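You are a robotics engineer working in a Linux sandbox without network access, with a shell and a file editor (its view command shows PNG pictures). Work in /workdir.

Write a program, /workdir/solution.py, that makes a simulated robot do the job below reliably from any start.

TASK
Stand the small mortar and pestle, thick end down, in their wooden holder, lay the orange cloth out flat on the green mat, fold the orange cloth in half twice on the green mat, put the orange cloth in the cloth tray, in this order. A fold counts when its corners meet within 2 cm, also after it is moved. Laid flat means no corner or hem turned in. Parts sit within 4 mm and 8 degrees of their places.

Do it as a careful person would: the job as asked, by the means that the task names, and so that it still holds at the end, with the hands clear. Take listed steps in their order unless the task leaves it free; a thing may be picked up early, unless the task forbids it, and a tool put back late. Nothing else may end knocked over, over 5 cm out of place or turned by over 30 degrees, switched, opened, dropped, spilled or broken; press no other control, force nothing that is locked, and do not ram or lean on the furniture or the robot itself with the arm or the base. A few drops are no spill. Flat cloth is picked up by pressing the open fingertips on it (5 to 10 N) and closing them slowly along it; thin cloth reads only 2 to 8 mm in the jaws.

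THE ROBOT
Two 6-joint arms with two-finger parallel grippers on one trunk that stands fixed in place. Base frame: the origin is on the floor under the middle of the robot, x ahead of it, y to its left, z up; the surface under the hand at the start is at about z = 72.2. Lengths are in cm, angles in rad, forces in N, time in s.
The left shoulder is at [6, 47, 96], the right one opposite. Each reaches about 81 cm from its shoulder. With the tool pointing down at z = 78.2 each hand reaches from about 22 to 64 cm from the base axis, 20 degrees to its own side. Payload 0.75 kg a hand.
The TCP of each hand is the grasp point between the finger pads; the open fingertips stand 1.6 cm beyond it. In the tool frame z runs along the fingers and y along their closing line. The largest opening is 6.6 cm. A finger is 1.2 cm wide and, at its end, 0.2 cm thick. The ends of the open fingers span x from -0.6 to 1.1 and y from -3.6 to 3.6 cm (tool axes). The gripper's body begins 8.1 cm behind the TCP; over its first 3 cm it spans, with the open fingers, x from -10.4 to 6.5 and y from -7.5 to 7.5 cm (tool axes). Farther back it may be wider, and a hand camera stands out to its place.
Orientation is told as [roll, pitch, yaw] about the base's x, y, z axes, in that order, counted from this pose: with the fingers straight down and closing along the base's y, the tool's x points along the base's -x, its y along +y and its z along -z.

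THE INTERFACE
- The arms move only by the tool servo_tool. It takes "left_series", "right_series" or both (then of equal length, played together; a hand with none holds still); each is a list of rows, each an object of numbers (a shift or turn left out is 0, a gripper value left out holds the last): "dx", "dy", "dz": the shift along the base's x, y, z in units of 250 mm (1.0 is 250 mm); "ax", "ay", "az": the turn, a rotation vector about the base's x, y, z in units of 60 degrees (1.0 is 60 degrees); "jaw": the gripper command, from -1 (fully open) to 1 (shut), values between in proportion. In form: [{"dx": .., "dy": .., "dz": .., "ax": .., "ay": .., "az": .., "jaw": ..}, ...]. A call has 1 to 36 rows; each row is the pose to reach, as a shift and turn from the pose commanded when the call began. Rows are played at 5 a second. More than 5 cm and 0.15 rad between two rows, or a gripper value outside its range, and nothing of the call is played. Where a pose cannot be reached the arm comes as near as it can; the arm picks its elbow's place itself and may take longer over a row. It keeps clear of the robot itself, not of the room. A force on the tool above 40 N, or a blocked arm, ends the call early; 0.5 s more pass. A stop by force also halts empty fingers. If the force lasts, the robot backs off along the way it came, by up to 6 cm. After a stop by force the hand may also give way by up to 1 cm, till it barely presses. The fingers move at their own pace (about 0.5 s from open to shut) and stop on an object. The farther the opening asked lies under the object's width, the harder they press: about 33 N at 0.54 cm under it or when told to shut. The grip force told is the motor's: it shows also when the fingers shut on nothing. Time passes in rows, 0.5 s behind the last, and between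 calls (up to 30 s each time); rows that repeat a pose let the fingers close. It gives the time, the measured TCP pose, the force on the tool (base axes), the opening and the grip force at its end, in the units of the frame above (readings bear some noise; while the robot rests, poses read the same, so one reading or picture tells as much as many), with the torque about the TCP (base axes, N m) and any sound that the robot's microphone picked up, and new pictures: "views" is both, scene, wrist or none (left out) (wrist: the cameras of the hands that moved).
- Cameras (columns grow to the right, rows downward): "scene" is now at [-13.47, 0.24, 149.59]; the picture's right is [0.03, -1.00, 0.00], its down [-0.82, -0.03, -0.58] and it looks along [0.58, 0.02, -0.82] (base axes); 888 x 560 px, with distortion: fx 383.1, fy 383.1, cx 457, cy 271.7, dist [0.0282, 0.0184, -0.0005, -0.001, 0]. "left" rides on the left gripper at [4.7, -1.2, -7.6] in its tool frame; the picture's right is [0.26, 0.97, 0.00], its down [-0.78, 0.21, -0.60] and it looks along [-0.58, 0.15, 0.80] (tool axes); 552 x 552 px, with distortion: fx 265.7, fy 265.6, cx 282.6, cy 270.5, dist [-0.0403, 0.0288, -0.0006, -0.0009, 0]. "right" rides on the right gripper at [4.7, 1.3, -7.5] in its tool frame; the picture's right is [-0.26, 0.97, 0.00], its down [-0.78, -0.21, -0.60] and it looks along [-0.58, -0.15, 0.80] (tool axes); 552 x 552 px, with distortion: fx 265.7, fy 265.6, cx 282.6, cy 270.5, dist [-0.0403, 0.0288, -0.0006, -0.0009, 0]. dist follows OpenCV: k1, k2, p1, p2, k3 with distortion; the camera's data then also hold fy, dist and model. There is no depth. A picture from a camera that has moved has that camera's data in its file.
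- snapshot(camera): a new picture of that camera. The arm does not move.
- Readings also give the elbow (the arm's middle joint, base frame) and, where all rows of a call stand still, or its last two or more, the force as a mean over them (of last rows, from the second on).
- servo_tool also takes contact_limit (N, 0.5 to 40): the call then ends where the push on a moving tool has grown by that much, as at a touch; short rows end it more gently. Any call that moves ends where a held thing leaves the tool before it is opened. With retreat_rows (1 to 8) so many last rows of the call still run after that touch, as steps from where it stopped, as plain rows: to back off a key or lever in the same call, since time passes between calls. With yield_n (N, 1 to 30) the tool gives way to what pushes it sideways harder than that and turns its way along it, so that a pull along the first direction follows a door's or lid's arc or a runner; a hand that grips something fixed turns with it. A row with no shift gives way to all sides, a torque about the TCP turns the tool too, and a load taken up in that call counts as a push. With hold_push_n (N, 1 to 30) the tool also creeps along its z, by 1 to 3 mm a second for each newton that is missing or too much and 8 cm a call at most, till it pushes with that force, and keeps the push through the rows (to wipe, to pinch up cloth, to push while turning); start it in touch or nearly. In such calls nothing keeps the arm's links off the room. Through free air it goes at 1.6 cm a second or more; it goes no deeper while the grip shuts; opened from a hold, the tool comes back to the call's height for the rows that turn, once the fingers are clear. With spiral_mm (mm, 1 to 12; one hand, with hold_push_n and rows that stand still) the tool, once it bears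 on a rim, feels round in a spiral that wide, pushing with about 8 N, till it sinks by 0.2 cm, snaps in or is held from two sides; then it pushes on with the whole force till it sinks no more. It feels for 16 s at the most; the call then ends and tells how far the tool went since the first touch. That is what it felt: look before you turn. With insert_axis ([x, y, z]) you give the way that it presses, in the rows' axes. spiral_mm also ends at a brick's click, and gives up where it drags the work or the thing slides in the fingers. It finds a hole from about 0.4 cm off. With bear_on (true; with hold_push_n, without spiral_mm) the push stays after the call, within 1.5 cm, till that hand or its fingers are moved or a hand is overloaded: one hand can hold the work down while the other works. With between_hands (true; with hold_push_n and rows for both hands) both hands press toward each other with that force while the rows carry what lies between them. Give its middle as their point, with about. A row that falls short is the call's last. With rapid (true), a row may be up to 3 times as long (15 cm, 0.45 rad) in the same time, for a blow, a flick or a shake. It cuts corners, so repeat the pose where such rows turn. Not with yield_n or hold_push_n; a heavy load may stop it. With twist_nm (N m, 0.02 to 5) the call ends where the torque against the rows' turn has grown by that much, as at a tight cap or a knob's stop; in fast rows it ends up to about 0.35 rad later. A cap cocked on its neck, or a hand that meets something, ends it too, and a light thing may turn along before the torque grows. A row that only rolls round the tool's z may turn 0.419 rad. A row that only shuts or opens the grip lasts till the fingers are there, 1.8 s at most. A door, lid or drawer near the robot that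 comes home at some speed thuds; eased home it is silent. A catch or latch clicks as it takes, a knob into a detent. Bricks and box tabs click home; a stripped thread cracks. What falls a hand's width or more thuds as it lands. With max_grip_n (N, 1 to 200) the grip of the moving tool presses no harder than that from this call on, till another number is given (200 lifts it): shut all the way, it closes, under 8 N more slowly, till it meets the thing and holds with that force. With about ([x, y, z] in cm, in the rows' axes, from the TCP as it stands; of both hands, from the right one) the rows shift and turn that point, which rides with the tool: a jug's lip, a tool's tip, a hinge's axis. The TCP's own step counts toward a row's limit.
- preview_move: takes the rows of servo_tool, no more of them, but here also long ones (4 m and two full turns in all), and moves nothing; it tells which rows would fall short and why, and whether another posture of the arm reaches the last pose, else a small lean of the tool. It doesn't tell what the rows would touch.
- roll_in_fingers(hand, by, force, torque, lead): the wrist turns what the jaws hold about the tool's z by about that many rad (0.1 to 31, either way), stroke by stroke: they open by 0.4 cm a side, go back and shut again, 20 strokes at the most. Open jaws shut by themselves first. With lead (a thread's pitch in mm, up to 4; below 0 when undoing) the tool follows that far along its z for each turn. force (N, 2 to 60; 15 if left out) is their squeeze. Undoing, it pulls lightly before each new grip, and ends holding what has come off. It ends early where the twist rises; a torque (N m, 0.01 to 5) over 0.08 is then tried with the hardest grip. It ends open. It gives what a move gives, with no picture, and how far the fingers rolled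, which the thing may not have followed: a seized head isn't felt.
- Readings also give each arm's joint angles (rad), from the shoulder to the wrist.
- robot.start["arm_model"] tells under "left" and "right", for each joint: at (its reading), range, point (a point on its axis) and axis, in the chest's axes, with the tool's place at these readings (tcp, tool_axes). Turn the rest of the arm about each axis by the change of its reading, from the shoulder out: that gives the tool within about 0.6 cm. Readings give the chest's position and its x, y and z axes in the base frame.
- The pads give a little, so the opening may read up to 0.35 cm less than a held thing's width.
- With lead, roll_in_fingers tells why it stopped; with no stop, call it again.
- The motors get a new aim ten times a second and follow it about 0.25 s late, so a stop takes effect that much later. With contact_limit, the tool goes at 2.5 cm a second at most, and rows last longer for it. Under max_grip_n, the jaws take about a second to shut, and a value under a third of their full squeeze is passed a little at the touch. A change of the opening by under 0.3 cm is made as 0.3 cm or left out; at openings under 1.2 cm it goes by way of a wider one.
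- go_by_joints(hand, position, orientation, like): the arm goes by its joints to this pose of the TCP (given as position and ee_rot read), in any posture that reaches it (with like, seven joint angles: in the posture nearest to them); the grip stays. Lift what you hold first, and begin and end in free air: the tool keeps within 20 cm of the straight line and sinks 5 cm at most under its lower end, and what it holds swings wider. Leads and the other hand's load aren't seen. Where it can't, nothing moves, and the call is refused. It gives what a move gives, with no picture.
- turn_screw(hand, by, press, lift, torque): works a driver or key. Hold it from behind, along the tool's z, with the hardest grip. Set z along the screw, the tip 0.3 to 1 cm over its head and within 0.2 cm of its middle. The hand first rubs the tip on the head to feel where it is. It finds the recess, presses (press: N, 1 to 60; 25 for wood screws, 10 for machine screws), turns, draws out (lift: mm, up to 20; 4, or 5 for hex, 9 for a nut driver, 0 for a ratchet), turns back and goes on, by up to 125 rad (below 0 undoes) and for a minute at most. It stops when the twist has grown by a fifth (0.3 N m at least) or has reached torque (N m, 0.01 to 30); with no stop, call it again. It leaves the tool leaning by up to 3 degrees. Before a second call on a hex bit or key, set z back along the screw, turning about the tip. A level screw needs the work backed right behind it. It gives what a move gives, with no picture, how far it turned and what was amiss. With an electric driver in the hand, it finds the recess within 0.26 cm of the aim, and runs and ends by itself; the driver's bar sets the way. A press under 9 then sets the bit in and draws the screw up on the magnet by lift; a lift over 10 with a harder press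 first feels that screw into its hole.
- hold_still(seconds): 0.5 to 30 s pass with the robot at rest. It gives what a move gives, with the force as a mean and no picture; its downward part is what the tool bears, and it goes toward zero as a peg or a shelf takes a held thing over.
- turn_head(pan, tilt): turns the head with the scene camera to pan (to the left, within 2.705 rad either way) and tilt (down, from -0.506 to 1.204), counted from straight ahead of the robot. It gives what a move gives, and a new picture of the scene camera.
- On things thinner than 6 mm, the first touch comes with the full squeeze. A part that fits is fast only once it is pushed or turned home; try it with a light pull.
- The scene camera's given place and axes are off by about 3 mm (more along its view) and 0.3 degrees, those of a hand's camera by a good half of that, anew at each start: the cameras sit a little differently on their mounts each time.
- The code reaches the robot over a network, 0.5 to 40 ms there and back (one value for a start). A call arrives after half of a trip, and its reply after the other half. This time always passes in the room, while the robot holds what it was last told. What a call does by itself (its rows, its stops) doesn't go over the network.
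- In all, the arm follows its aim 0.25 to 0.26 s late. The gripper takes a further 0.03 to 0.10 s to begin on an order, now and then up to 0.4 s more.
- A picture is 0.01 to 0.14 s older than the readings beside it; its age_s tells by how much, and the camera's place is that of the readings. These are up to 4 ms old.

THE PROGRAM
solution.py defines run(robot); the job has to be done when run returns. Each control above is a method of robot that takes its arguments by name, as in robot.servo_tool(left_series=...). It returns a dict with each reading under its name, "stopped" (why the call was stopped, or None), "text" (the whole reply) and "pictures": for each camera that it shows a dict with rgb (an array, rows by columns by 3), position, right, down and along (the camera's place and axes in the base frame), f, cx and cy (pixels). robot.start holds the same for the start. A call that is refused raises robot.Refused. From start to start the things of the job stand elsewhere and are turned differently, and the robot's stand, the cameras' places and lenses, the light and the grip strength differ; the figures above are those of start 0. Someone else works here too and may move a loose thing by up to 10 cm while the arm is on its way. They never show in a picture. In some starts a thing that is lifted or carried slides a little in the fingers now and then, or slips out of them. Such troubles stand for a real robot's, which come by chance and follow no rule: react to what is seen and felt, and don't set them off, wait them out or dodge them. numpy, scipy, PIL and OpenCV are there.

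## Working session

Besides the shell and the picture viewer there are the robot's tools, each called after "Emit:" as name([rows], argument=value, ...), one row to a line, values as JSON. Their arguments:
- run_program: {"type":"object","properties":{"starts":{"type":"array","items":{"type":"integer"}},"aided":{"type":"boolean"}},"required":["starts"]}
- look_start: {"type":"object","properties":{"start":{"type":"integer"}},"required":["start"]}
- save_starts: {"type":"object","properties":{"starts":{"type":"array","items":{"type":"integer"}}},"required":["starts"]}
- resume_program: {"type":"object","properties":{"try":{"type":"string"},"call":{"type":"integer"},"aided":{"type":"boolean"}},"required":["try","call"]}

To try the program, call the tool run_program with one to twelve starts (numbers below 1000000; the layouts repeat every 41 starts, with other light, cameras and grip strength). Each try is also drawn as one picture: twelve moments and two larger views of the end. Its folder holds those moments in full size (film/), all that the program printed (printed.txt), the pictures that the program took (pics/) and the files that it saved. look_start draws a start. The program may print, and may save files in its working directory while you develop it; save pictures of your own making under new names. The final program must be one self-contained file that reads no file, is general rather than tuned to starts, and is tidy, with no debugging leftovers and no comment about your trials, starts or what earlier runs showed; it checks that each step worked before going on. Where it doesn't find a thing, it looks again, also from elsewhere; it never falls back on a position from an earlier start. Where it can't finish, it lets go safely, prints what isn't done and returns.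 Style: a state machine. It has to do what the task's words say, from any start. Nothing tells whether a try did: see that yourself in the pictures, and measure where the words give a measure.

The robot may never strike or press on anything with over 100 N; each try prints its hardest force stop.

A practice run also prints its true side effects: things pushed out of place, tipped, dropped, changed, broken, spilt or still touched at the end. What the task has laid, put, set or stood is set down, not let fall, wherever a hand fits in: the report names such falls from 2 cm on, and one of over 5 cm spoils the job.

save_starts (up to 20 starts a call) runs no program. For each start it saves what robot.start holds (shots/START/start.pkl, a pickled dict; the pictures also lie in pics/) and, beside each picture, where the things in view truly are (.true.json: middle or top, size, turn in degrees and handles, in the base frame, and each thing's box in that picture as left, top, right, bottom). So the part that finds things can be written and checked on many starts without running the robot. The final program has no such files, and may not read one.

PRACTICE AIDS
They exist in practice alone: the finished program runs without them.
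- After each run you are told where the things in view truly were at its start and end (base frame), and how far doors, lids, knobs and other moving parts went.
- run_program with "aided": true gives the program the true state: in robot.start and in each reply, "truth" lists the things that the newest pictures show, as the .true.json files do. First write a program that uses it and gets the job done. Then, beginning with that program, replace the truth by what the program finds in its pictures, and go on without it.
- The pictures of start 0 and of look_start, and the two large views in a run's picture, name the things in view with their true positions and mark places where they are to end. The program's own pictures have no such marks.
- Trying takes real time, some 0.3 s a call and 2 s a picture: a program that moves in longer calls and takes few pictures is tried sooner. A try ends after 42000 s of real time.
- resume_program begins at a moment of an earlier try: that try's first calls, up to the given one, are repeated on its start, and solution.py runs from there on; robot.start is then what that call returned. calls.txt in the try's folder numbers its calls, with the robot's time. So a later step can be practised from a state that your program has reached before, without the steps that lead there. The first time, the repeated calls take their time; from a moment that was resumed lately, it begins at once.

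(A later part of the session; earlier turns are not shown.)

```bash
cd /workdir; sed -n '/^\[353 /,/^\[380 /p' runs/085_start86/log.txt | cut -c1-260; awk '$1>=353 && $1<=376' runs/085_start86/trace.txt | cut -c1-170
```

```text
[353 t=580 r=1161] LOOK 972 [[30.52, 30.67, 31.7, 31.78], [-0.54, -0.13, -0.19, -0.45]] ([[23.5, -21.1, 72.4], [54.0, -19.8, 73.7], [55.4, 10.0, 73.5], [24.1, 10.5, 72.3]], 0.99, 73.7)
[353 t=580 r=1161] checkpoint centre_on_mat
[353 t=580 r=1161] checkpoint fold_once
[358 t=592 r=1187]   slide   <503> [39.66, -5.27] [42.46, -5.17] -0.01 -> None 
[359 t=592 r=1188] LOOK 960 [[30.68, 30.39, 31.43, 31.63], [-0.64, -0.16, -0.18, -0.45]] ([[25.9, -21.2, 72.4], [56.3, -19.7, 73.6], [57.6, 9.9, 73.5], [26.4, 10.4, 72.3]], 0.99, 73.6)
[364 t=603 r=1211]   slide   <501> [41.84, -5.38] [42.54, -5.17] -0.01 -> None 
[365 t=603 r=1212] LOOK 957 [[30.45, 30.32, 31.3, 31.65], [-0.49, -0.15, -0.13, -0.41]] ([[26.2, -21.2, 72.4], [56.7, -19.6, 73.6], [57.9, 9.8, 73.6], [26.9, 10.4, 72.3]], 0.98, 73.6)
[367 t=606 r=1216]   tip_near   [27.11, 10.3] -> [26.77, 10.53] 
[368 t=606 r=1217]   tip_near   [26.35, -21.34] -> [25.95, -21.09] 
[371 t=612 r=1242]   work_fingers  0.0 5.0 -> None ([('l', 0.84, (3, [1.3, -0.1, 0.1])), ('r', 0.22, (0, [1.1, -0.3, -1.4]))], [2.6, 2.6])
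[372 t=614 r=1251]   take_hems   [('P', 'l', [27.94, 9.3], [-1.0, 0.02], 0.06, 1), ('P', 'r', [27.23, -19.92], [-1.0, 0.02], 0.06, 1)] -> None 
[373 t=617 r=1269]   carry  -> None [('l', 0.22, (3, [0.7, 0.0, 0.6])), ('r', 0.22, (0, [1.1, -0.3, -1.4]))]
[374 t=617 r=1270]   tip_near   [41.57, 10.64] -> [40.97, 11.1] 
[375 t=617 r=1271]   tip_near   [41.77, -20.97] -> [41.62, -19.48] 
[376 t=620 r=1286]   carry  -> None [('l', 0.22, (3, [0.8, 0.0, 0.5])), ('r', 0.22, (0, [0.9, -0.3, -1.5]))]
[381 t=627 r=1319]   slip_out  ['left', 'right'] [1.0, 0.01] -> None ([[44.1, -19.4, 72.7], [41.0, -19.2, 73.4], [40.8, 11.5, 72.9], [42.8, 10.7, 73.7]], 0.54, 73.7)
[381 t=627 r=1319] checkpoint check_strip
[383 t=631 r=1323] LOOK 528 [[17.38, 31.07, 16.21, 31.88], [-0.63, -0.38, -0.56, -0.41]] ([[44.1, -19.4, 72.7], [41.0, -19.2, 73.4], [40.8, 11.5, 72.9], [42.8, 10.7, 73.7]], 0.54, 73.7)
[383 t=631 r=1323] PAIRS [(1, 0, -3.1, 0.2, 0.7), (3, 2, 2.0, -0.8, 0.8)] 3.2
[386 t=640 r=1365]   work_fingers  6.6 3.0 -> None ([('r', 6.59, (1, [1.1, -0.7, -0.5]))], [])
[387 t=641 r=1370]   iron   [38.99, -15.78] [0.84, -0.54] 2 -> None 
[391 t=653 r=1402]   work_fingers  6.6 3.0 -> None ([('l', 6.59, (2, [1.1, 1.4, -0.1]))], [])
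[392 t=654 r=1406]   iron   [37.66, 7.35] [0.81, 0.59] 2 -> None 
[394 t=658 r=1410] LOOK 522 [[17.36, 30.37, 16.38, 31.57], [-0.62, -0.17, -0.34, -0.54]] ([[44.6, -19.1, 72.3], [41.6, -19.0, 72.9], [40.7, 11.2, 72.8], [43.2, 11.0, 73.3]], 0.55, 73.4)
[394 t=658 r=1410] PAIRS [(1, 0, -3.0, 0.1, 0.6), (3, 2, 2.5, -0.2, 0.5)] 3.1
[396 t=662 r=1414]   layer_ends   [27.81, -20.5, 45.11, -19.05, 43.19, 11.26, 26.81, 11.05] 2 -> [42.29, 10.99, 43.09, 10.5, 43.33, 11.49] 
[396 t=662 r=1414]   corner_gap [42.29, 10.99, 43.09, 10.5, 43.33, 11.49] [40.97, 11.1] -> 2.0 ([(1, 0, -3.0, 0.1, 0.6), (3, 2, 2.5, -0.2, 0.5)], 3.1)
[399 t=671 r=1423]   layer_ends   [27.81, -20.5, 45.11, -19.05, 43.19, 11.26, 26.81, 11.05] 1 -> [44.41, -19.14, 44.22, -19.24, 44.67, -18.81] 
[399 t=671 r=1423]   corner_gap [44.41, -19.14, 44.22, -19.24, 44.67, -18.81] [41.62, -19.48] -> 2.72 ([(1, 0, -3.0, 0.1, 0.6), (3, 2, 2.5, -0.2, 0.5)], 3.1)
[400 t=675 r=1427] checkpoint spread
[402 t=679 r=1431]   tip_near   [43.65, 10.68] -> [43.14, 11.08] 
[403 t=679 r=1431]   tip_near   [44.94, -18.99] -> [44.67, -18.84] 
[406 t=690 r=1493]   work_fingers  0.0 5.0 -> None ([('l', 0.25, (2, [1.2, 0.4, 0.2])), ('r', 0.81, (0, [1.5, -0.2, -1.4]))], [2.6, 2.6])
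[407 t=691 r=1503]   take_hems   [('P', 'l', [41.9, 10.23], [1.0, 0.04], 0.06, 1), ('P', 'r', [43.26, -18.1], [1.0, 0.04], 0.06, 1)] -> None 
[407 t=691 r=1503] checkpoint lay_from_side
[408 t=695 r=1527]   carry  -> None [('l', 0.24, (3, [-0.7, 0.1, -1.3])), ('r', 0.2, (0, [1.3, -0.2, -1.5]))]
[409 t=700 r=1555]   carry  -> None [('l', 0.24, (3, [-0.5, 0.1, -1.2])), ('r', 0.18, (0, [1.0, -0.1, -1.7]))]
[412 t=703 r=1571] checkpoint judge_cloth
[414 t=706 r=1579] LOOK 970 [[31.29, 31.08, 30.49, 31.8], [-0.63, -0.37, -0.26, -0.5]] ([[57.5, -19.4, 72.3], [26.1, -19.2, 72.3], [25.8, 12.3, 72.3], [57.0, 11.1, 73.3]], 1.0, 73.3)
[414 t=706 r=1579]   tucks_of <499> <lambda> 0.21 -> [] 
[414 t=706 r=1579] checkpoint centre_on_mat
[419 t=717 r=1605]   slide   <499> [41.57, -3.72] [39.29, -5.17] -0.0 -> None 
[420 t=717 r=1606] LOOK 979 [[31.55, 31.37, 30.68, 31.6], [-0.97, -0.26, -0.36, -0.26]] ([[55.7, -20.7, 72.3], [24.5, -20.3, 72.3], [23.8, 11.0, 72.3], [55.0, 10.1, 73.5]], 1.0, 73.5)
[420 t=717 r=1606] checkpoint centre_on_mat
[420 t=717 r=1606] checkpoint fold_once
[425 t=728 r=1631]   slide   <503> [39.94, -4.97] [42.97, -5.17] -0.01 -> None 
[426 t=728 r=1633] LOOK 968 [[31.48, 31.06, 30.46, 31.6], [-0.75, -0.57, -0.16, -0.41]] ([[58.1, -20.9, 72.1], [26.8, -20.3, 72.3], [26.8, 11.2, 72.3], [57.8, 9.7, 73.3]], 1.0, 73.3)
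[428 t=732 r=1637]   tip_near   [26.99, 10.81] -> [26.79, 11.25] 
[429 t=732 r=1638]   tip_near   [26.99, -20.79] -> [26.59, -20.13] 
[432 t=743 r=1700]   work_fingers  0.0 5.0 -> None ([('l', 0.25, (2, [1.4, 0.3, -1.5])), ('r', 0.27, (1, [1.4, -0.0, -0.2]))], [2.6, 2.6])
[433 t=744 r=1710]   take_hems   [('P', 'l', [28.09, 10.05], [-1.0, -0.0], 0.06, 1), ('P', 'r', [27.89, -18.93], [-1.0, -0.0], 0.06, 1)] -> None 
[434 t=747 r=1735]   carry  -> None [('l', 0.2, (2, [1.3, 0.1, -1.4])), ('r', 0.24, (1, [1.4, -0.2, 0.0]))]
[435 t=747 r=1736]   tip_near   [41.68, 11.17] -> [41.13, 9.05] 
[436 t=747 r=1737]   tip_near   [41.52, -20.2] -> [40.6, -22.14] 
[437 t=750 r=1756]   carry  -> None [('l', 0.2, (2, [1.3, 0.1, -1.4])), ('r', 0.24, (1, [1.3, -0.1, -0.2]))]
[443 t=757 r=1796]   slip_out  ['left', 'right'] [1.0, -0.01] -> None ([[42.1, -21.7, 72.3], [43.7, -19.1, 73.7], [42.6, 10.8, 73.1], [40.3, 9.8, 72.7]], 0.52, 74.2)
[443 t=757 r=1796] checkpoint check_strip
[445 t=760 r=1801] LOOK 501 [[15.99, 32.27, 15.7, 31.13], [-0.16, -1.81, -0.09, -0.35]] ([[42.1, -21.7, 72.3], [43.7, -19.1, 73.7], [42.6, 10.8, 73.1], [40.3, 9.8, 72.7]], 0.52, 74.2)
[445 t=760 r=1801] PAIRS [(2, 3, 2.3, 1.0, 0.4), (1, 0, 1.6, 2.6, 1.4)] 3.4
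[448 t=769 r=1838]   work_fingers  6.6 3.0 -> None ([('r', 6.59, (0, [1.4, -1.3, 0.3]))], [])
[449 t=770 r=1843]   iron   [38.72, -17.93] [0.86, -0.51] 2 -> None 
[453 t=783 r=1880]   work_fingers  6.6 3.0 -> None ([('l', 6.57, (3, [0.3, 1.4, 0.3]))], [])
[454 t=784 r=1886]   iron   [37.05, 6.38] [0.79, 0.62] 2 -> None 
[456 t=787 r=1890] LOOK 498 [[15.99, 31.75, 15.96, 30.67], [-0.07, -1.63, -0.09, -0.28]] ([[42.0, -21.5, 72.3], [44.0, -19.1, 73.7], [42.2, 10.5, 73.0], [40.0, 9.5, 72.5]], 0.52, 74.0)
[456 t=787 r=1890] PAIRS [(2, 3, 2.2, 1.0, 0.5), (1, 0, 2.0, 2.4, 1.4)] 3.4
[458 t=791 r=1894]   layer_ends   [28.74, -22.01, 44.72, -21.31, 42.52, 10.36, 26.66, 8.59] 2 -> [41.63, 10.33, 42.2, 9.94, 42.28, 10.51] 
[458 t=791 r=1894]   corner_gap [41.63, 10.33, 42.2, 9.94, 42.28, 10.51] [41.13, 9.05] -> 1.46 ([(2, 3, 2.2, 1.0, 0.5), (1, 0, 2.0, 2.4, 1.4)], 3.4)
[461 t=800 r=1901]   layer_ends   [28.74, -22.01, 44.72, -21.31, 42.52, 10.36, 26.66, 8.59] 1 -> [43.81, -18.82, 41.72, -21.66, 44.01, -19.88] 
[461 t=800 r=1901]   corner_gap [43.81, -18.82, 41.72, -21.66, 44.01, -19.88] [40.6, -22.14] -> 4.22 ([(2, 3, 2.2, 1.0, 0.5), (1, 0, 2.0, 2.4, 1.4)], 3.4)
[462 t=804 r=1905] checkpoint spread
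[464 t=808 r=1908]   tip_near   [42.53, 10.25] -> [42.15, 10.58] 
[465 t=808 r=1909]   tip_near   [45.15, -19.05] -> [44.0, -19.31] 
[468 t=819 r=1993]   work_fingers  0.0 5.0 -> None ([('l', 0.48, (3, [0.4, 0.1, 0.3])), ('r', 0.25, (1, [0.1, -0.1, -1.8]))], [2.6, 2.6])
[469 t=820 r=2003]   take_hems   [('P', 'l', [40.99, 9.68], [1.0, 0.09], 0.06, 1), ('P', 'r', [42.86, -18.61], [1.0, 0.09], 0.06, 1)] -> None 
[469 t=820 r=2003] checkpoint lay_from_side
[470 t=824 r=2027]   carry  -> None [('l', 0.2, (2, [0.3, 0.1, -0.1])), ('r', 0.24, (1, [0.1, -0.2, -1.6]))]
[471 t=829 r=2052]   carry  -> None [('l', 0.2, (2, [0.4, 0.1, -0.1])), ('r', 0.24, (1, [-0.2, -0.1, -1.8]))]
[474 t=832 r=2069] checkpoint judge_cloth
[476 t=836 r=2076] LOOK 959 [[30.81, 30.9, 30.49, 31.71], [-0.47, -0.14, -0.13, -0.72]] ([[25.7, -19.8, 72.7], [57.3, -19.7, 73.3], [57.7, 10.6, 73.2], [26.8, 11.7, 72.3]], 0.98, 73.3)
[476 t=836 r=2076]   tucks_of <502> <lambda> 0.21 -> [] 
[476 t=836 r=2076] checkpoint centre_on_mat
[481 t=846 r=2099]   slide   <502> [41.65, -4.32] [39.29, -5.17] 0.01 -> None 
[482 t=846 r=2100] LOOK 978 [[31.23, 30.83, 31.15, 31.89], [-0.41, 0.02, -0.22, -0.55]] ([[24.0, -20.6, 72.7], [55.4, -20.4, 73.4], [55.9, 9.9, 73.4], [24.9, 10.9, 72.3]], 0.99, 73.4)
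[482 t=846 r=2100] checkpoint centre_on_mat
[487 t=856 r=2120]   slide   <505> [40.39, -5.05] [39.29, -5.17] 0.01 -> None 
[488 t=856 r=2122] LOOK 978 [[31.26, 31.07, 31.12, 31.73], [-0.4, -0.04, -0.28, -0.53]] ([[23.2, -20.8, 72.6], [54.7, -20.6, 73.4], [55.1, 9.8, 73.4], [24.1, 10.8, 72.3]], 0.99, 73.4)
[488 t=856 r=2122] checkpoint centre_on_mat
[488 t=856 r=2122] checkpoint fold_once
[493 t=868 r=2145]   slide   <506> [39.61, -5.2] [42.83, -5.17] 0.01 -> None 
[494 t=868 r=2146] LOOK 956 [[30.71, 30.8, 30.57, 31.59], [-0.43, -0.01, -0.09, -0.71]] ([[26.3, -21.2, 72.7], [57.6, -20.3, 73.2], [57.8, 9.9, 73.3], [26.9, 10.3, 72.3]], 0.99, 73.3)
[496 t=871 r=2149]   tip_near   [27.07, 10.23] -> [26.92, 10.21] 
[497 t=871 r=2150]   tip_near   [26.65, -21.36] -> [26.08, -21.26] 
[500 t=882 r=2198]   work_fingers  0.0 5.0 -> None ([('l', 0.85, (3, [1.2, -0.7, -0.7])), ('r', 0.25, (0, [1.4, -0.3, -1.0]))], [2.6, 2.6])
[501 t=883 r=2208]   take_hems   [('P', 'l', [28.1, 8.99], [-1.0, 0.01], 0.06, 1), ('P', 'r', [27.39, -20.08], [-1.0, 0.01], 0.06, 1)] -> None 
[502 t=887 r=2231]   carry  -> None [('l', 0.15, (3, [0.6, 0.1, -1.4])), ('r', 0.24, (0, [1.4, -0.3, -1.0]))]
[503 t=887 r=2232]   tip_near   [41.54, 10.36] -> [41.44, 8.99] 
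[504 t=887 r=2233]   tip_near   [41.77, -21.09] -> [41.85, -21.56] 
[505 t=890 r=2253]   carry  -> None [('l', 0.15, (3, [0.8, 0.0, -1.5])), ('r', 0.25, (0, [1.2, -0.3, -1.3]))]
[508 t=894 r=2273]   slip_out  ['left', 'right'] [1.0, 0.01] -> None ([[43.9, -21.1, 72.3], [41.0, -21.6, 73.2], [41.2, 9.1, 72.9], [42.3, 9.1, 73.5]], 0.52, 73.8)
[508 t=894 r=2273] checkpoint check_strip
[510 t=898 r=2277] LOOK 488 [[16.96, 30.87, 14.32, 31.31], [-0.54, -0.51, -0.02, -0.11]] ([[43.9, -21.1, 72.3], [41.0, -21.6, 73.2], [41.2, 9.1, 72.9], [42.3, 9.1, 73.5]], 0.52, 73.8)
[510 t=898 r=2277] PAIRS [(1, 0, -2.9, -0.5, 0.9), (3, 2, 1.1, 0.0, 0.6)] 3.1
[513 t=906 r=2319]   work_fingers  6.6 3.0 -> None ([('r', 6.59, (1, [1.4, -0.9, -0.6]))], [])
[514 t=907 r=2324]   iron   [38.46, -17.83] [0.84, -0.54] 2 -> None 
[518 t=920 r=2366]   work_fingers  6.6 3.0 -> None ([('l', 6.57, (2, [0.3, 2.8, 0.3]))], [])
[519 t=921 r=2371]   iron   [36.56, 5.07] [0.81, 0.59] 2 -> None 
[521 t=924 r=2375] LOOK 482 [[17.01, 30.26, 14.35, 31.06], [-0.51, -0.24, 0.11, -0.26]] ([[44.0, -21.2, 72.3], [41.1, -21.4, 73.0], [41.0, 8.9, 72.7], [42.0, 8.9, 73.2]], 0.51, 73.8)
[521 t=924 r=2375] PAIRS [(1, 0, -2.9, -0.2, 0.7), (3, 2, 1.0, 0.0, 0.5)] 3.0
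[523 t=928 r=2379]   layer_ends   [27.36, -22.22, 44.35, -21.34, 41.88, 8.82, 27.53, 8.84] 2 -> [41.53, 8.77, 41.87, 8.47, 41.99, 9.28] 
[523 t=928 r=2379]   corner_gap [41.53, 8.77, 41.87, 8.47, 41.99, 9.28] [41.44, 8.99] -> 0.81 ([(1, 0, -2.9, -0.2, 0.7), (3, 2, 1.0, 0.0, 0.5)], 3.0)
[526 t=937 r=2388]   layer_ends   [27.36, -22.22, 44.35, -21.34, 41.88, 8.82, 27.53, 8.84] 1 -> [43.83, -21.1, 43.71, -21.31, 43.92, -20.89] 
[526 t=937 r=2388]   corner_gap [43.83, -21.1, 43.71, -21.31, 43.92, -20.89] [41.85, -21.56] -> 1.77 ([(1, 0, -2.9, -0.2, 0.7), (3, 2, 1.0, 0.0, 0.5)], 3.0)
[527 t=941 r=2391] checkpoint spread
[529 t=945 r=2395]   tip_near   [42.3, 8.76] -> [41.9, 8.82] 
[530 t=945 r=2395]   tip_near   [44.37, -20.98] -> [44.06, -20.93] 
[533 t=956 r=2450]   work_fingers  0.0 5.0 -> None ([('l', 0.18, (3, [-0.3, 0.0, -1.9])), ('r', 0.55, (0, [1.2, -0.4, 0.0]))], [2.6, 2.6])
[534 t=958 r=2463]   take_hems   [('P', 'l', [40.7, 7.93], [1.0, 0.07], 0.06, 1), ('P', 'r', [42.63, -20.22], [1.0, 0.07], 0.06, 1)] -> None 
[534 t=958 r=2463] checkpoint lay_from_side
[535 t=962 r=2490]   carry  -> None [('l', 0.17, (3, [-0.3, 0.0, -1.8])), ('r', 0.22, (0, [1.1, -0.3, 0.2]))]
[536 t=967 r=2520]   carry  -> None [('l', 0.17, (3, [-0.0, 0.0, -1.7])), ('r', 0.24, (0, [0.9, -0.2, 0.1]))]
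[539 t=970 r=2536] checkpoint judge_cloth
[541 t=974 r=2544] LOOK 956 [[30.56, 30.84, 30.77, 31.72], [-0.78, -0.68, -0.12, -0.77]] ([[57.7, -18.9, 72.1], [26.8, -18.4, 72.3], [26.2, 12.4, 72.3], [57.5, 11.6, 73.6]], 0.98, 73.7)
[541 t=974 r=2544]   tucks_of <498> <lambda> 0.21 -> [] 
[541 t=974 r=2544] checkpoint centre_on_mat
[546 t=984 r=2567]   slide   <498> [41.87, -3.47] [39.29, -5.17] 0.0 -> None 
[547 t=984 r=2568] LOOK 966 [[30.84, 30.9, 30.84, 31.77], [-0.79, -0.56, -0.14, -0.63]] ([[55.5, -20.7, 72.3], [24.5, -19.9, 72.3], [24.1, 10.9, 72.3], [55.5, 10.1, 73.6]], 0.99, 73.7)
[547 t=984 r=2568] checkpoint centre_on_mat
[547 t=984 r=2568] checkpoint fold_once
[552 t=995 r=2591]   slide   <502> [40.12, -5.03] [42.62, -5.17] 0.0 -> None 
[553 t=995 r=2593] LOOK 956 [[30.56, 30.68, 30.93, 31.64], [-0.69, -0.81, -0.13, -0.69]] ([[57.6, -20.6, 72.1], [26.8, -20.0, 72.3], [26.0, 10.8, 72.3], [57.3, 9.8, 73.8]], 0.98, 73.8)
[558 t=1006 r=2612]   slide   <498> [42.07, -5.11] [42.48, -5.17] 0.0 -> None 
[559 t=1006 r=2613] LOOK 957 [[30.81, 30.64, 30.95, 31.69], [-0.69, -0.94, -0.13, -0.88]] ([[57.8, -20.6, 72.1], [26.9, -20.1, 72.3], [26.1, 10.7, 72.3], [57.4, 9.7, 73.8]], 0.98, 73.8)
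[564 t=1017 r=2634]   slide   <497> [42.22, -5.13] [42.61, -5.17] 0.0 -> None 
[565 t=1017 r=2635] LOOK 958 [[30.91, 30.69, 30.8, 31.65], [-0.67, -0.98, -0.15, -0.84]] ([[57.9, -20.7, 72.1], [27.0, -20.1, 72.3], [26.3, 10.8, 72.3], [57.5, 9.7, 73.8]], 0.98, 73.8)
[570 t=1028 r=2652]   slide   <499> [42.3, -5.14] [42.65, -5.17] 0.0 -> None 
[571 t=1028 r=2653] LOOK 959 [[30.67, 30.68, 30.89, 31.73], [-0.59, -0.9, -0.13, -0.87]] ([[58.0, -20.7, 72.1], [27.0, -20.1, 72.3], [26.3, 10.7, 72.3], [57.5, 9.7, 73.8]], 0.98, 73.8)
[571 t=1028 r=2653] TROUBLE Trouble the cloth does not slide into place @ fold_once line_up
[572 t=1028 r=2654] checkpoint recover
[574 t=1031 r=2656] checkpoint judge_cloth
[575 t=1031 r=2657] LOOK 958 [[30.84, 30.68, 30.76, 31.71], [-0.71, -0.91, -0.13, -0.8]] ([[58.0, -20.7, 72.1], [27.0, -20.1, 72.3], [26.3, 10.7, 72.3], [57.5, 9.7, 73.8]], 0.98, 73.8)
[575 t=1031 r=2657]   tucks_of <499> <lambda> 0.21 -> [] 
[575 t=1031 r=2657] checkpoint centre_on_mat
[580 t=1042 r=2679]   slide   <499> [42.14, -5.14] [39.29, -5.17] 0.0 -> None 
[581 t=1042 r=2680] LOOK 964 [[30.33, 30.92, 31.28, 31.55], [-0.65, -0.36, -0.23, -0.53]] ([[55.6, -21.1, 72.3], [24.5, -20.0, 72.3], [24.1, 10.6, 72.3], [55.5, 9.5, 73.8]], 0.99, 73.8)
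[581 t=1042 r=2680] checkpoint centre_on_mat
[581 t=1042 r=2680] checkpoint fold_once
[586 t=1053 r=2703]   slide   <502> [40.19, -5.4] [42.37, -5.17] 0.01 -> None 
[587 t=1053 r=2704] LOOK 958 [[30.89, 30.69, 30.84, 31.58], [-0.82, -0.78, -0.14, -0.63]] ([[57.4, -20.8, 72.1], [26.6, -20.5, 72.3], [25.7, 10.4, 72.3], [57.0, 9.5, 73.8]], 0.99, 73.8)
[592 t=1064 r=2727]   slide   <498> [41.83, -5.41] [42.64, -5.17] -0.0 -> None 
[593 t=1064 r=2728] LOOK 957 [[31.04, 30.55, 30.76, 31.65], [-0.78, -0.98, -0.14, -0.77]] ([[57.9, -20.7, 72.1], [27.1, -20.4, 72.3], [26.2, 10.4, 72.3], [57.5, 9.5, 73.8]], 0.98, 73.8)
[598 t=1075 r=2749]   slide   <497> [42.29, -5.36] [42.72, -5.17] -0.0 -> None 
[599 t=1075 r=2750] LOOK 957 [[30.63, 30.63, 30.96, 31.66], [-0.66, -0.88, -0.15, -0.82]] ([[58.1, -20.8, 72.1], [27.2, -20.5, 72.3], [26.2, 10.4, 72.3], [57.5, 9.6, 73.8]], 0.99, 73.8)
[604 t=1086 r=2771]   slide   <498> [42.41, -5.37] [42.52, -5.17] -0.01 -> None 
[605 t=1086 r=2772] LOOK 958 [[30.77, 30.87, 30.91, 31.5], [-0.66, -0.89, -0.26, -0.8]] ([[58.1, -20.8, 72.1], [27.3, -20.5, 72.3], [26.3, 10.4, 72.3], [57.6, 9.6, 73.8]], 0.99, 73.8)
[605 t=1086 r=2772] TROUBLE Trouble the cloth does not slide into place @ fold_once line_up
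[606 t=1086 r=2773] checkpoint recover
[608 t=1090 r=2776] checkpoint judge_cloth
[609 t=1090 r=2777] LOOK 958 [[30.77, 30.86, 30.9, 31.51], [-0.66, -0.9, -0.25, -0.81]] ([[58.1, -20.8, 72.1], [27.3, -20.5, 72.3], [26.3, 10.4, 72.3], [57.6, 9.6, 73.8]], 0.99, 73.8)
[609 t=1090 r=2777]   tucks_of <497> <lambda> 0.21 -> [] 
[609 t=1090 r=2777] checkpoint centre_on_mat
[614 t=1100 r=2801]   slide   <497> [42.3, -5.35] [39.29, -5.17] -0.01 -> None 
[615 t=1100 r=2802] LOOK 963 [[30.28, 31.03, 31.3, 31.42], [-0.61, -0.37, -0.24, -0.5]] ([[55.5, -21.1, 72.3], [24.4, -20.1, 72.3], [23.8, 10.5, 72.3], [55.2, 9.4, 73.8]], 1.0, 73.8)
[615 t=1100 r=2802] checkpoint centre_on_mat
[615 t=1100 r=2802] checkpoint fold_once
[620 t=1112 r=2824]   slide   <502> [39.99, -5.46] [42.34, -5.17] 0.01 -> None 
[621 t=1112 r=2826] LOOK 955 [[30.85, 30.66, 30.84, 31.52], [-0.72, -0.77, -0.18, -0.78]] ([[57.5, -20.6, 72.1], [26.6, -20.4, 72.3], [25.5, 10.4, 72.3], [56.8, 9.7, 73.8]], 0.99, 73.8)
[626 t=1123 r=2847]   slide   <498> [41.71, -5.3] [42.62, -5.17] -0.01 -> None 
[627 t=1123 r=2848] LOOK 956 [[30.87, 30.39, 31.02, 31.74], [-0.67, -0.91, -0.21, -0.95]] ([[57.9, -20.7, 72.1], [27.0, -20.3, 72.3], [26.1, 10.5, 72.3], [57.4, 9.4, 73.7]], 0.98, 73.7)
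[632 t=1134 r=2867]   slide   <497> [42.24, -5.31] [42.64, -5.17] -0.0 -> None 
[633 t=1134 r=2869] LOOK 958 [[31.03, 30.6, 30.77, 31.67], [-0.8, -0.92, -0.16, -0.81]] ([[57.9, -20.7, 72.1], [27.0, -20.3, 72.3], [26.3, 10.6, 72.3], [57.5, 9.5, 73.7]], 0.98, 73.7)
[638 t=1145 r=2887]   slide   <498> [42.29, -5.3] [42.72, -5.17] -0.0 -> None 
[639 t=1145 r=2888] LOOK 960 [[30.65, 30.65, 31.06, 31.7], [-0.63, -0.79, -0.15, -0.83]] ([[58.0, -20.8, 72.1], [27.1, -20.3, 72.3], [26.3, 10.5, 72.3], [57.6, 9.6, 73.8]], 0.98, 73.8)
[639 t=1145 r=2888] TROUBLE Trouble the cloth does not slide into place @ fold_once line_up
[640 t=1145 r=2890] checkpoint recover
[642 t=1148 r=2892] checkpoint judge_cloth
[643 t=1148 r=2894] LOOK 960 [[30.74, 30.65, 31.01, 31.7], [-0.69, -0.8, -0.15, -0.78]] ([[58.0, -20.8, 72.1], [27.1, -20.3, 72.3], [26.3, 10.5, 72.3], [57.6, 9.6, 73.8]], 0.98, 73.8)
[643 t=1148 r=2894]   tucks_of <498> <lambda> 0.21 -> [] 
[643 t=1148 r=2894] checkpoint centre_on_mat
[648 t=1159 r=2913]   slide   <498> [42.22, -5.32] [39.29, -5.17] 0.0 -> None 
[649 t=1159 r=2915] LOOK 964 [[30.64, 31.04, 31.05, 31.51], [-0.66, -0.5, -0.18, -0.57]] ([[55.5, -21.2, 72.3], [24.4, -20.0, 72.3], [24.0, 10.6, 72.3], [55.4, 9.4, 73.8]], 0.99, 73.8)
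[649 t=1159 r=2915] checkpoint centre_on_mat
[649 t=1159 r=2915] checkpoint fold_once
[654 t=1170 r=2934]   slide   <502> [40.07, -5.44] [42.52, -5.17] 0.02 -> None 
[655 t=1170 r=2935] LOOK 956 [[30.96, 30.56, 30.75, 31.64], [-0.84, -0.84, -0.16, -0.73]] ([[57.8, -20.6, 72.1], [27.0, -20.6, 72.3], [25.6, 10.3, 72.3], [56.9, 9.7, 73.8]], 0.99, 73.8)
[660 t=1181 r=2953]   slide   <496> [41.96, -5.35] [42.68, -5.17] -0.02 -> None 
[661 t=1181 r=2954] LOOK 959 [[30.97, 30.52, 30.91, 31.67], [-0.72, -0.83, -0.13, -0.86]] ([[58.0, -20.7, 72.1], [27.0, -20.4, 72.3], [26.2, 10.4, 72.3], [57.5, 9.5, 73.8]], 0.99, 73.8)
[666 t=1192 r=2974]   slide   <499> [42.27, -5.37] [42.68, -5.17] -0.01 -> None 
[667 t=1192 r=2975] LOOK 958 [[30.65, 30.76, 31.04, 31.58], [-0.65, -0.77, -0.21, -0.87]] ([[58.2, -20.8, 72.1], [27.3, -20.5, 72.3], [26.3, 10.4, 72.3], [57.6, 9.6, 73.8]], 0.99, 73.8)
[672 t=1203 r=2995]   slide   <497> [42.47, -5.35] [42.53, -5.17] -0.01 -> None 
[673 t=1203 r=2996] LOOK 959 [[30.77, 30.92, 30.95, 31.51], [-0.63, -0.83, -0.2, -0.79]] ([[58.2, -20.9, 72.1], [27.3, -20.5, 72.3], [26.3, 10.4, 72.3], [57.5, 9.7, 73.8]], 0.99, 73.8)
[673 t=1203 r=2996] TROUBLE Trouble the cloth does not slide into place @ fold_once line_up
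[674 t=1203 r=2998] checkpoint recover
[676 t=1207 r=3001] checkpoint judge_cloth
[677 t=1207 r=3002] LOOK 959 [[30.77, 30.92, 30.95, 31.5], [-0.63, -0.89, -0.2, -0.79]] ([[58.2, -20.9, 72.1], [27.3, -20.5, 72.3], [26.3, 10.4, 72.3], [57.5, 9.7, 73.8]], 0.99, 73.8)
[677 t=1207 r=3002]   tucks_of <497> <lambda> 0.21 -> [] 
[677 t=1207 r=3002] checkpoint centre_on_mat
[682 t=1218 r=3022]   slide   <497> [42.31, -5.36] [39.29, -5.17] -0.01 -> None 
[683 t=1218 r=3023] LOOK 964 [[30.51, 31.02, 31.18, 31.47], [-0.67, -0.41, -0.21, -0.55]] ([[55.5, -21.2, 72.3], [24.3, -19.9, 72.3], [23.9, 10.6, 72.3], [55.3, 9.4, 73.8]], 0.99, 73.8)
[683 t=1218 r=3023] checkpoint centre_on_mat
[683 t=1218 r=3023] checkpoint fold_once
[688 t=1229 r=3045]   slide   <501> [40.04, -5.43] [42.45, -5.17] 0.02 -> None 
[689 t=1229 r=3046] LOOK 961 [[30.91, 30.84, 30.91, 31.61], [-0.74, -0.87, -0.13, -0.81]] ([[57.6, -20.6, 72.1], [26.6, -20.5, 72.3], [25.4, 10.3, 72.3], [56.7, 9.9, 73.8]], 0.99, 73.8)
[694 t=1240 r=3066]   slide   <500> [41.71, -5.31] [42.65, -5.17] -0.02 -> None 
[695 t=1240 r=3067] LOOK 959 [[30.91, 30.77, 30.94, 31.53], [-0.71, -0.85, -0.19, -0.87]] ([[58.0, -20.7, 72.1], [27.1, -20.4, 72.3], [26.1, 10.4, 72.3], [57.3, 9.7, 73.8]], 0.98, 73.8)
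[700 t=1251 r=3087]   slide   <497> [42.26, -5.33] [42.66, -5.17] -0.01 -> None 
[701 t=1251 r=3088] LOOK 960 [[30.84, 30.78, 30.94, 31.59], [-0.65, -0.91, -0.18, -0.85]] ([[58.1, -20.9, 72.1], [27.2, -20.4, 72.3], [26.4, 10.5, 72.3], [57.7, 9.6, 73.8]], 0.99, 73.8)
[703 t=1255 r=3092]   tip_near   [26.34, 10.36] -> [26.54, 10.56] 
[704 t=1255 r=3092]   tip_near   [27.75, -21.19] -> [26.45, -20.53] 
[707 t=1266 r=3132]   work_fingers  0.0 5.0 -> None ([('l', 0.53, (2, [1.5, -0.2, -1.5])), ('r', 0.81, (1, [1.1, 0.3, -0.1]))], [2.6, 2.6])
[708 t=1267 r=3138]   take_hems   [('P', 'l', [27.81, 9.42], [-1.0, -0.04], 0.06, 1), ('P', 'r', [28.08, -19.26], [-1.0, -0.04], 0.06, 1)] -> None 
[709 t=1270 r=3151]   carry  -> None [('l', 0.15, (2, [1.6, 0.1, -1.5])), ('r', 0.18, (1, [0.9, -0.1, 0.1]))]
[710 t=1270 r=3152]   tip_near   [41.56, 10.69] -> [42.51, 9.27] 
[711 t=1270 r=3153]   tip_near   [41.34, -20.41] -> [41.71, -20.83] 
[712 t=1273 r=3166]   carry  -> None [('l', 0.15, (3, [1.1, 1.5, 0.2])), ('r', 0.17, (1, [0.7, -0.1, -0.2]))]
[716 t=1279 r=3191]   slip_out  ['left', 'right'] [1.0, 0.01] -> None ([[42.3, -21.1, 72.3], [42.1, -20.3, 73.8], [43.7, 9.3, 73.3], [41.8, 9.6, 72.9]], 0.52, 73.8)
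[716 t=1279 r=3191] checkpoint check_strip
[718 t=1283 r=3196] LOOK 477 [[14.44, 31.14, 15.81, 31.88], [-0.22, -0.25, -0.36, -0.6]] ([[42.3, -21.1, 72.3], [42.1, -20.3, 73.8], [43.7, 9.3, 73.3], [41.8, 9.6, 72.9]], 0.52, 73.8)
[718 t=1283 r=3196] PAIRS [(2, 3, 1.9, -0.3, 0.4), (1, 0, -0.2, 0.8, 1.5)] 2.0
[721 t=1292 r=3226]   work_fingers  6.6 3.0 -> None ([('r', 6.59, (0, [-0.0, -2.7, 0.3]))], [])
[722 t=1293 r=3229]   iron   [37.35, -17.55] [0.82, -0.57] 2 -> None 
[726 t=1305 r=3264]   work_fingers  6.6 3.0 -> None ([('l', 6.59, (3, [0.8, 2.1, 0.1]))], [])
[727 t=1306 r=3269]   iron   [37.98, 5.69] [0.83, 0.56] 2 -> None 
[729 t=1310 r=3274] LOOK 473 [[14.57, 30.42, 15.94, 31.6], [-0.26, -0.01, -0.07, -0.8]] ([[42.2, -20.9, 72.3], [42.6, -20.7, 73.6], [43.5, 9.0, 73.4], [41.7, 9.2, 72.9]], 0.51, 73.8)
[729 t=1310 r=3274] PAIRS [(2, 3, 1.8, -0.2, 0.5), (1, 0, 0.4, 0.2, 1.3)] 1.9
[731 t=1314 r=3279]   layer_ends   [28.58, -21.71, 43.14, -21.24, 43.54, 9.18, 27.61, 9.88] 2 -> [43.14, 8.71, 43.33, 8.58, 43.57, 8.82] 
[731 t=1314 r=3279]   corner_gap [43.14, 8.71, 43.33, 8.58, 43.57, 8.82] [42.51, 9.27] -> 0.76 ([(2, 3, 1.8, -0.2, 0.5), (1, 0, 0.4, 0.2, 1.3)], 1.9)
[734 t=1323 r=3287]   layer_ends   [28.58, -21.71, 43.14, -21.24, 43.54, 9.18, 27.61, 9.88] 1 -> [42.51, -20.31, 41.64, -21.16, 42.88, -21.4] 
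[734 t=1323 r=3287]   corner_gap [42.51, -20.31, 41.64, -21.16, 42.88, -21.4] [41.71, -20.83] -> 1.26 ([(2, 3, 1.8, -0.2, 0.5), (1, 0, 0.4, 0.2, 1.3)], 1.9)
[735 t=1327 r=3291] checkpoint fold_again
[740 t=1342 r=3340]   slide   <374> [35.71, -5.97] [45.8, 0.0] 1.58 -> None 
[741 t=1342 r=3341] LOOK 483 [[31.47, 15.46, 30.26, 15.84], [-1.0, -0.08, -0.01, -0.95]] ([[61.4, 6.3, 72.1], [61.2, 6.6, 73.4], [31.5, 8.2, 73.4], [31.1, 6.4, 72.9]], 0.5, 74.0)
[741 t=1342 r=3341] PAIRS [(1, 0, -0.2, 0.3, 1.3), (2, 3, 0.4, 1.8, 0.5)] 1.9
[743 t=1346 r=3346]   tip_near   [30.14, -8.04] -> [29.87, -7.9] 
[746 t=1352 r=3372]   work_fingers  0.0 5.0 -> None ([('r', 0.42, None)], [2.6])
[747 t=1354 r=3383]   take_hems   [('P', 'r', [31.2, -6.84], [-1.0, 0.03], 0.26, -1)] -> None 
[748 t=1356 r=3393]   carry  -> None [('r', 0.21, None)]
[750 t=1359 r=3409]   tip_near   [31.31, 7.75] -> [29.65, 6.74] 
[751 t=1360 r=3416]   carry  -> None [('r', 0.22, None)]
[752 t=1360 r=3416]   tip_near   [29.65, 6.74] -> [29.81, 5.54] 
[755 t=1366 r=3450]   carry  -> None [('r', 0.22, None)]
[759 t=1373 r=3495]   carry  -> None [('l', 0.2, (3, [-0.6, 0.0, -1.1])), ('r', 0.22, None)]
[760 t=1373 r=3496]   left_behind  ('P', 'l', [30.57, 5.02], [-1.0, 0.03], 0.25, 1) -> False 
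[761 t=1376 r=3512]   carry  -> None [('l', 0.2, (3, [-0.8, 0.0, -1.0])), ('r', 0.21, None)]
[762 t=1376 r=3513]   tip_near   [42.16, 7.63] -> [41.75, 6.34] 
[763 t=1376 r=3514]   tip_near   [41.42, -8.19] -> [43.94, -8.59] 
[764 t=1380 r=3531]   carry  -> None [('l', 0.2, (3, [-0.6, 0.1, -1.3])), ('r', 0.22, None)]
[770 t=1387 r=3563]   slip_out  ['left', 'right'] [1.0, -0.03] -> None ([[40.7, 6.3, 72.3], [40.4, 6.5, 73.6], [42.8, 5.7, 74.8], [41.4, 3.1, 73.7]], 0.27, 75.1)
[770 t=1387 r=3563] checkpoint check_packet
[772 t=1392 r=3571] LOOK 257 [[16.18, 17.13, 15.51, 15.77], [-0.23, -0.3, -0.76, -0.7]] ([[40.7, 6.3, 72.3], [40.4, 6.5, 73.4], [42.6, 6.5, 72.3], [41.5, 3.2, 72.9]], 0.27, 75.1)
[772 t=1392 r=3571] PAIRS [(2, 0, 1.9, 0.2, 0.0), (3, 0, 0.8, -3.1, 0.6), (1, 0, -0.3, 0.2, 1.1)] 3.5
[775 t=1402 r=3600]   work_fingers  6.6 3.0 -> None ([('l', 6.59, (0, [0.6, 1.4, 0.5]))], [])
[776 t=1403 r=3605]   iron   [37.21, 2.34] [0.77, 0.64] 2 -> None 
[778 t=1406 r=3609] LOOK 259 [[16.1, 17.24, 15.67, 15.71], [-0.19, -0.16, -0.74, -0.68]] ([[40.4, 5.7, 72.3], [40.3, 6.0, 73.3], [42.6, 5.9, 72.3], [41.2, 2.7, 72.9]], 0.28, 75.1)
[778 t=1406 r=3609] PAIRS [(2, 0, 2.2, 0.2, 0.0), (3, 0, 0.8, -3.0, 0.6), (1, 0, -0.1, 0.3, 1.0)] 3.5
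[780 t=1411 r=3613]   layer_ends   [29.88, -11.5, 45.95, -10.55, 42.48, 6.34, 27.0, 3.94] 2 -> [42.38, 5.73, 42.56, 5.58, 41.11, 2.28] 
[780 t=1411 r=3613]   corner_gap [42.38, 5.73, 42.56, 5.58, 41.11, 2.28] [41.75, 6.34] -> 3.71 ([(2, 0, 2.2, 0.2, 0.0), (3, 0, 0.8, -3.0, 0.6), (1, 0, -0.1, 0.3, 1.0)], 3.5)
[781 t=1415 r=3617] checkpoint draw_out
[781 t=1415 r=3617] CUT
[781 t=1415 r=3617] NOTDONE ['the cloth is not folded twice with its corners together', 'the cloth is not in the tray']
[781 t=1415 r=3617] end
353 snapshot None scene
354 servo_tool 584.3 | l [53.06, 8.46, 77.08] F[-12.0, 10.0, 3.6] w0.0 | r [51.87, -18.03, 77.56] F[-3.6, -2.3, 3.3] w0.0 
355 servo_tool 585.8 | l [53.56, 8.06, 74.26] F[-9.4, 7.5, 4.5] w0.0 | r [51.96, -17.86, 74.36] F[-7.0, -5.0, 6.2] w0.0 
356 servo_tool 586.8 | l [53.67, 7.96, 74.07] F[-12.1, 9.5, 6.3] w0.0 | r [52.09, -17.74, 74.34] F[-7.6, -4.5, 7.7] w0.0 
357 servo_tool 588.1 | l [56.02, 7.48, 74.08] F[-16.8, 11.7, 6.1] w0.0 | r [54.36, -17.49, 74.35] F[-9.4, -5.0, 6.9] w0.0 
358 servo_tool 591.9 | l [28.45, 43.34, 99.57] F[8.8, -1.3, 2.4] w0.0 | r [28.5, -43.14, 99.36] F[6.2, 1.1, 0.4] w0.0 
359 snapshot None scene
360 servo_tool 595.8 | l [54.71, 8.43, 76.99] F[-15.1, 11.3, 1.6] w0.0 | r [53.81, -17.95, 77.62] F[-7.5, -5.2, 3.5] w0.0 
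361 servo_tool 597.3 | l [54.79, 8.15, 74.08] F[-13.2, 10.4, 4.9] w0.0 | r [54.15, -17.88, 74.38] F[-7.8, -4.5, 5.0] w0.0 
362 servo_tool 598.2 | l [55.01, 7.97, 74.08] F[-10.6, 7.5, 6.2] w0.0 | r [54.31, -17.78, 74.34] F[-8.2, -4.7, 6.9] w0.0 
363 servo_tool 599.2 | l [55.4, 7.7, 74.05] F[-16.0, 11.2, 7.5] w0.0 | r [54.61, -17.65, 74.34] F[-8.2, -5.0, 7.5] w0.0 
364 servo_tool 603.0 | l [28.19, 43.48, 99.41] F[7.9, -1.1, 1.4] w0.0 | r [28.68, -42.89, 99.25] F[6.9, 2.5, 0.6] w0.0 
365 snapshot None scene
366 servo_tool 606.5 | l [27.93, 9.75, 80.87] F[2.0, -1.8, 3.1] w6.59 | r [26.9, -19.98, 80.85] F[0.7, 0.5, 3.6] w6.59 
367 snapshot None left
368 snapshot None right
369 servo_tool 607.6 | l [27.8, 9.45, 77.18] F[1.3, -1.7, 3.2] w3.32 | r [27.0, -19.16, 77.48] F[-3.5, -3.6, 3.7] w3.3 
370 servo_tool 609.2 | l [27.81, 9.02, 73.92] F[-1.6, 2.1, 5.0] w3.32 | r [26.97, -19.13, 74.14] F[-2.6, -5.1, 4.3] w3.3 
371 servo_tool 612.5 | l [27.9, 8.72, 73.96] F[-4.7, 4.1, 9.4] w0.84 | r [27.31, -18.59, 74.09] F[-4.6, -3.6, 8.8] w0.22 
372 servo_tool 613.9 | l [27.71, 9.41, 76.29] F[4.3, -11.1, -6.9] w0.22 | r [27.16, -19.27, 76.28] F[3.4, 7.2, -7.6] w0.22 
373 servo_tool 617.2 | l [25.56, 9.53, 87.17] F[0.5, -5.0, 3.0] w0.22 | r [25.61, -19.25, 87.43] F[0.0, 4.9, 3.6] w0.22 
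374 snapshot None left
375 snapshot None right
376 servo_tool 620.1 | l [40.14, 10.57, 76.46] F[-16.8, 8.6, 3.4] w0.22 | r [41.1, -17.86, 76.3] F[-12.5, -4.1, 4.4] w0.22 
```

```bash
cd /workdir; awk '($1>=376 && $1<=381)||($1>=434 && $1<=443)||($1>=502 && $1<=508)' runs/085_start86/trace.txt | grep servo | sed 's/servo_tool//' | cut -c1-150; cat dev/xscoop.py dev/side.py
```

```text
376  620.1 | l [40.14, 10.57, 76.46] F[-16.8, 8.6, 3.4] w0.22 | r [41.1, -17.86, 76.3] F[-12.5, -4.1, 4.4] w0.22 
377  620.9 | l [40.47, 10.4, 77.11] F[-7.8, 1.5, -0.8] w0.22 | r [41.16, -18.1, 76.39] F[12.7, 9.8, -6.9] w0.22 
378  621.7 | l [40.51, 10.51, 76.86] F[12.6, -12.3, -4.0] w0.22 
379  622.4 | l [40.3, 10.59, 76.47] F[14.5, -15.4, -6.1] w0.22 
380  625.4 | l [39.82, 10.12, 76.49] F[2.2, -2.0, -1.1] w1.61 | r [41.5, -18.91, 76.24] F[15.3, 8.5, -7.7] w1.64 
381  627.1 | l [44.32, 11.61, 76.4] F[-6.0, 2.8, -1.5] w1.61 | r [45.11, -18.86, 76.61] F[-14.8, -7.2, 3.9] w1.64 
434  747.4 | l [25.46, 9.99, 87.36] F[0.1, -7.3, 4.1] w0.2 | r [25.15, -18.19, 87.45] F[-0.6, 6.6, 3.5] w0.24 
437  750.3 | l [40.4, 8.1, 76.39] F[-16.3, 6.9, 3.1] w0.2 | r [40.28, -19.82, 76.38] F[-10.7, -0.5, 3.2] w0.24 
438  751.1 | l [40.48, 8.05, 76.45] F[11.3, -15.2, -4.5] w0.2 | r [40.05, -19.97, 76.05] F[14.4, 12.5, -6.5] w0.24 
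439  751.8 | l [40.36, 8.14, 76.43] F[17.7, -18.8, -6.1] w0.2 | r [40.09, -20.04, 76.3] F[3.8, 9.9, -6.6] w0.24 
440  752.5 | l [40.41, 8.2, 76.57] F[9.8, -14.6, -6.2] w0.2 | r [40.31, -20.0, 76.68] F[11.7, 13.7, -7.2] w0.24 
441  753.4 | l [40.38, 8.2, 76.66] F[-1.2, -8.7, -5.4] w0.2 | r [40.14, -20.07, 76.45] F[2.0, 9.5, 0.3] w0.24 
442  754.9 | l [42.32, 10.29, 76.56] F[19.0, -11.5, -6.5] w1.58 | r [41.21, -22.11, 76.19] F[2.6, 0.4, 1.1] w1.6 
443  756.7 | l [45.49, 10.46, 76.46] F[-15.7, 9.6, 4.7] w1.58 | r [44.79, -22.25, 76.45] F[-14.3, -6.5, 3.8] w1.6 
502  886.8 | l [25.52, 9.3, 87.16] F[1.1, -3.1, 4.2] w0.15 | r [25.54, -19.77, 87.24] F[0.1, 1.8, 3.8] w0.24 
505  889.9 | l [40.62, 8.54, 76.44] F[-15.5, 10.0, 3.9] w0.15 | r [41.39, -20.2, 76.27] F[-12.1, -5.8, 5.2] w0.25 
506  890.6 | l [40.79, 8.69, 76.54] F[-0.7, -0.6, -3.5] w0.15 | r [41.66, -20.08, 76.49] F[-12.0, -4.6, 3.7] w0.25 
507  891.9 | l [40.99, 8.92, 76.53] F[3.0, -3.0, -3.5] w1.55 | r [41.84, -20.28, 76.41] F[-12.7, -6.0, 5.1] w1.6 
508  893.7 | l [44.4, 9.13, 76.81] F[-16.3, 10.3, 4.0] w1.55 | r [45.17, -20.38, 76.46] F[-14.1, -7.0, 4.0] w1.6 
def resumed(run='064'):
    job,_=restore(sorted(_gl.glob(f'/workdir/runs/{run}_start{START}/ck/*.pkl'))[-1]); return job
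def step_fingers(rig,hand,pose_at,openings,force,watch):
    arm=rig.arms[hand]
    for i,o in enumerate(openings):
        n=4 if i==0 else 2
        aims=arm.commands([pose_at(o)]*n,pressing=True)
        rig.play({hand:[(*a,o) for a in aims]},hold_push_n=force,bear_on=True)
        arm.goal=pose_at(o); rig.look(watch); m=arm.measured(); d=(np.array(ctruth(SPY)[0])-m[:3]); d=d[norm(d)<8]
        say('step',round(o,2),arm.width,_short(m[:3]),_short(arm.force),_short(d))
def observe(rig,xy):
    travel(rig,{'left':[pose(xy+(0,9),84,-1.57,(0,-0.6)),pose(xy+(0,5.5),75,-1.57,(0,-0.8))]})
# side.py cols run:pat : crops round the other hand's fingertips, upright
from vw import *
ims=[]
for v in [v for a in sys.argv[2:] for v in views(*a.split(':'))]:
    h='right' if 'left' in v.name else 'left'; p=v.hands[h][0][:3].copy(); p[2]=min(p[2],74)+0.8
    c=v.pixels(p); u=v.pixels(p+(0,0,1))-c; M=cv2.getRotationMatrix2D(tuple(map(float,c)),float(np.degrees(np.arctan2(u[0],-u[1]))),2.2); M[:,2]+=np.array([170,110])-c
    im=cv2.warpAffine(v.rgb,M,(340,220),flags=cv2.INTER_CUBIC); im=(255*(im/255.)**0.7).astype(np.uint8); cv2.putText(im,v.name+' w%.2f'%v.hands[h][1],(2,12),0,0.45,(255,255,0),1); ims.append(im)
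mont(ims,cols=int(sys.argv[1]))
```

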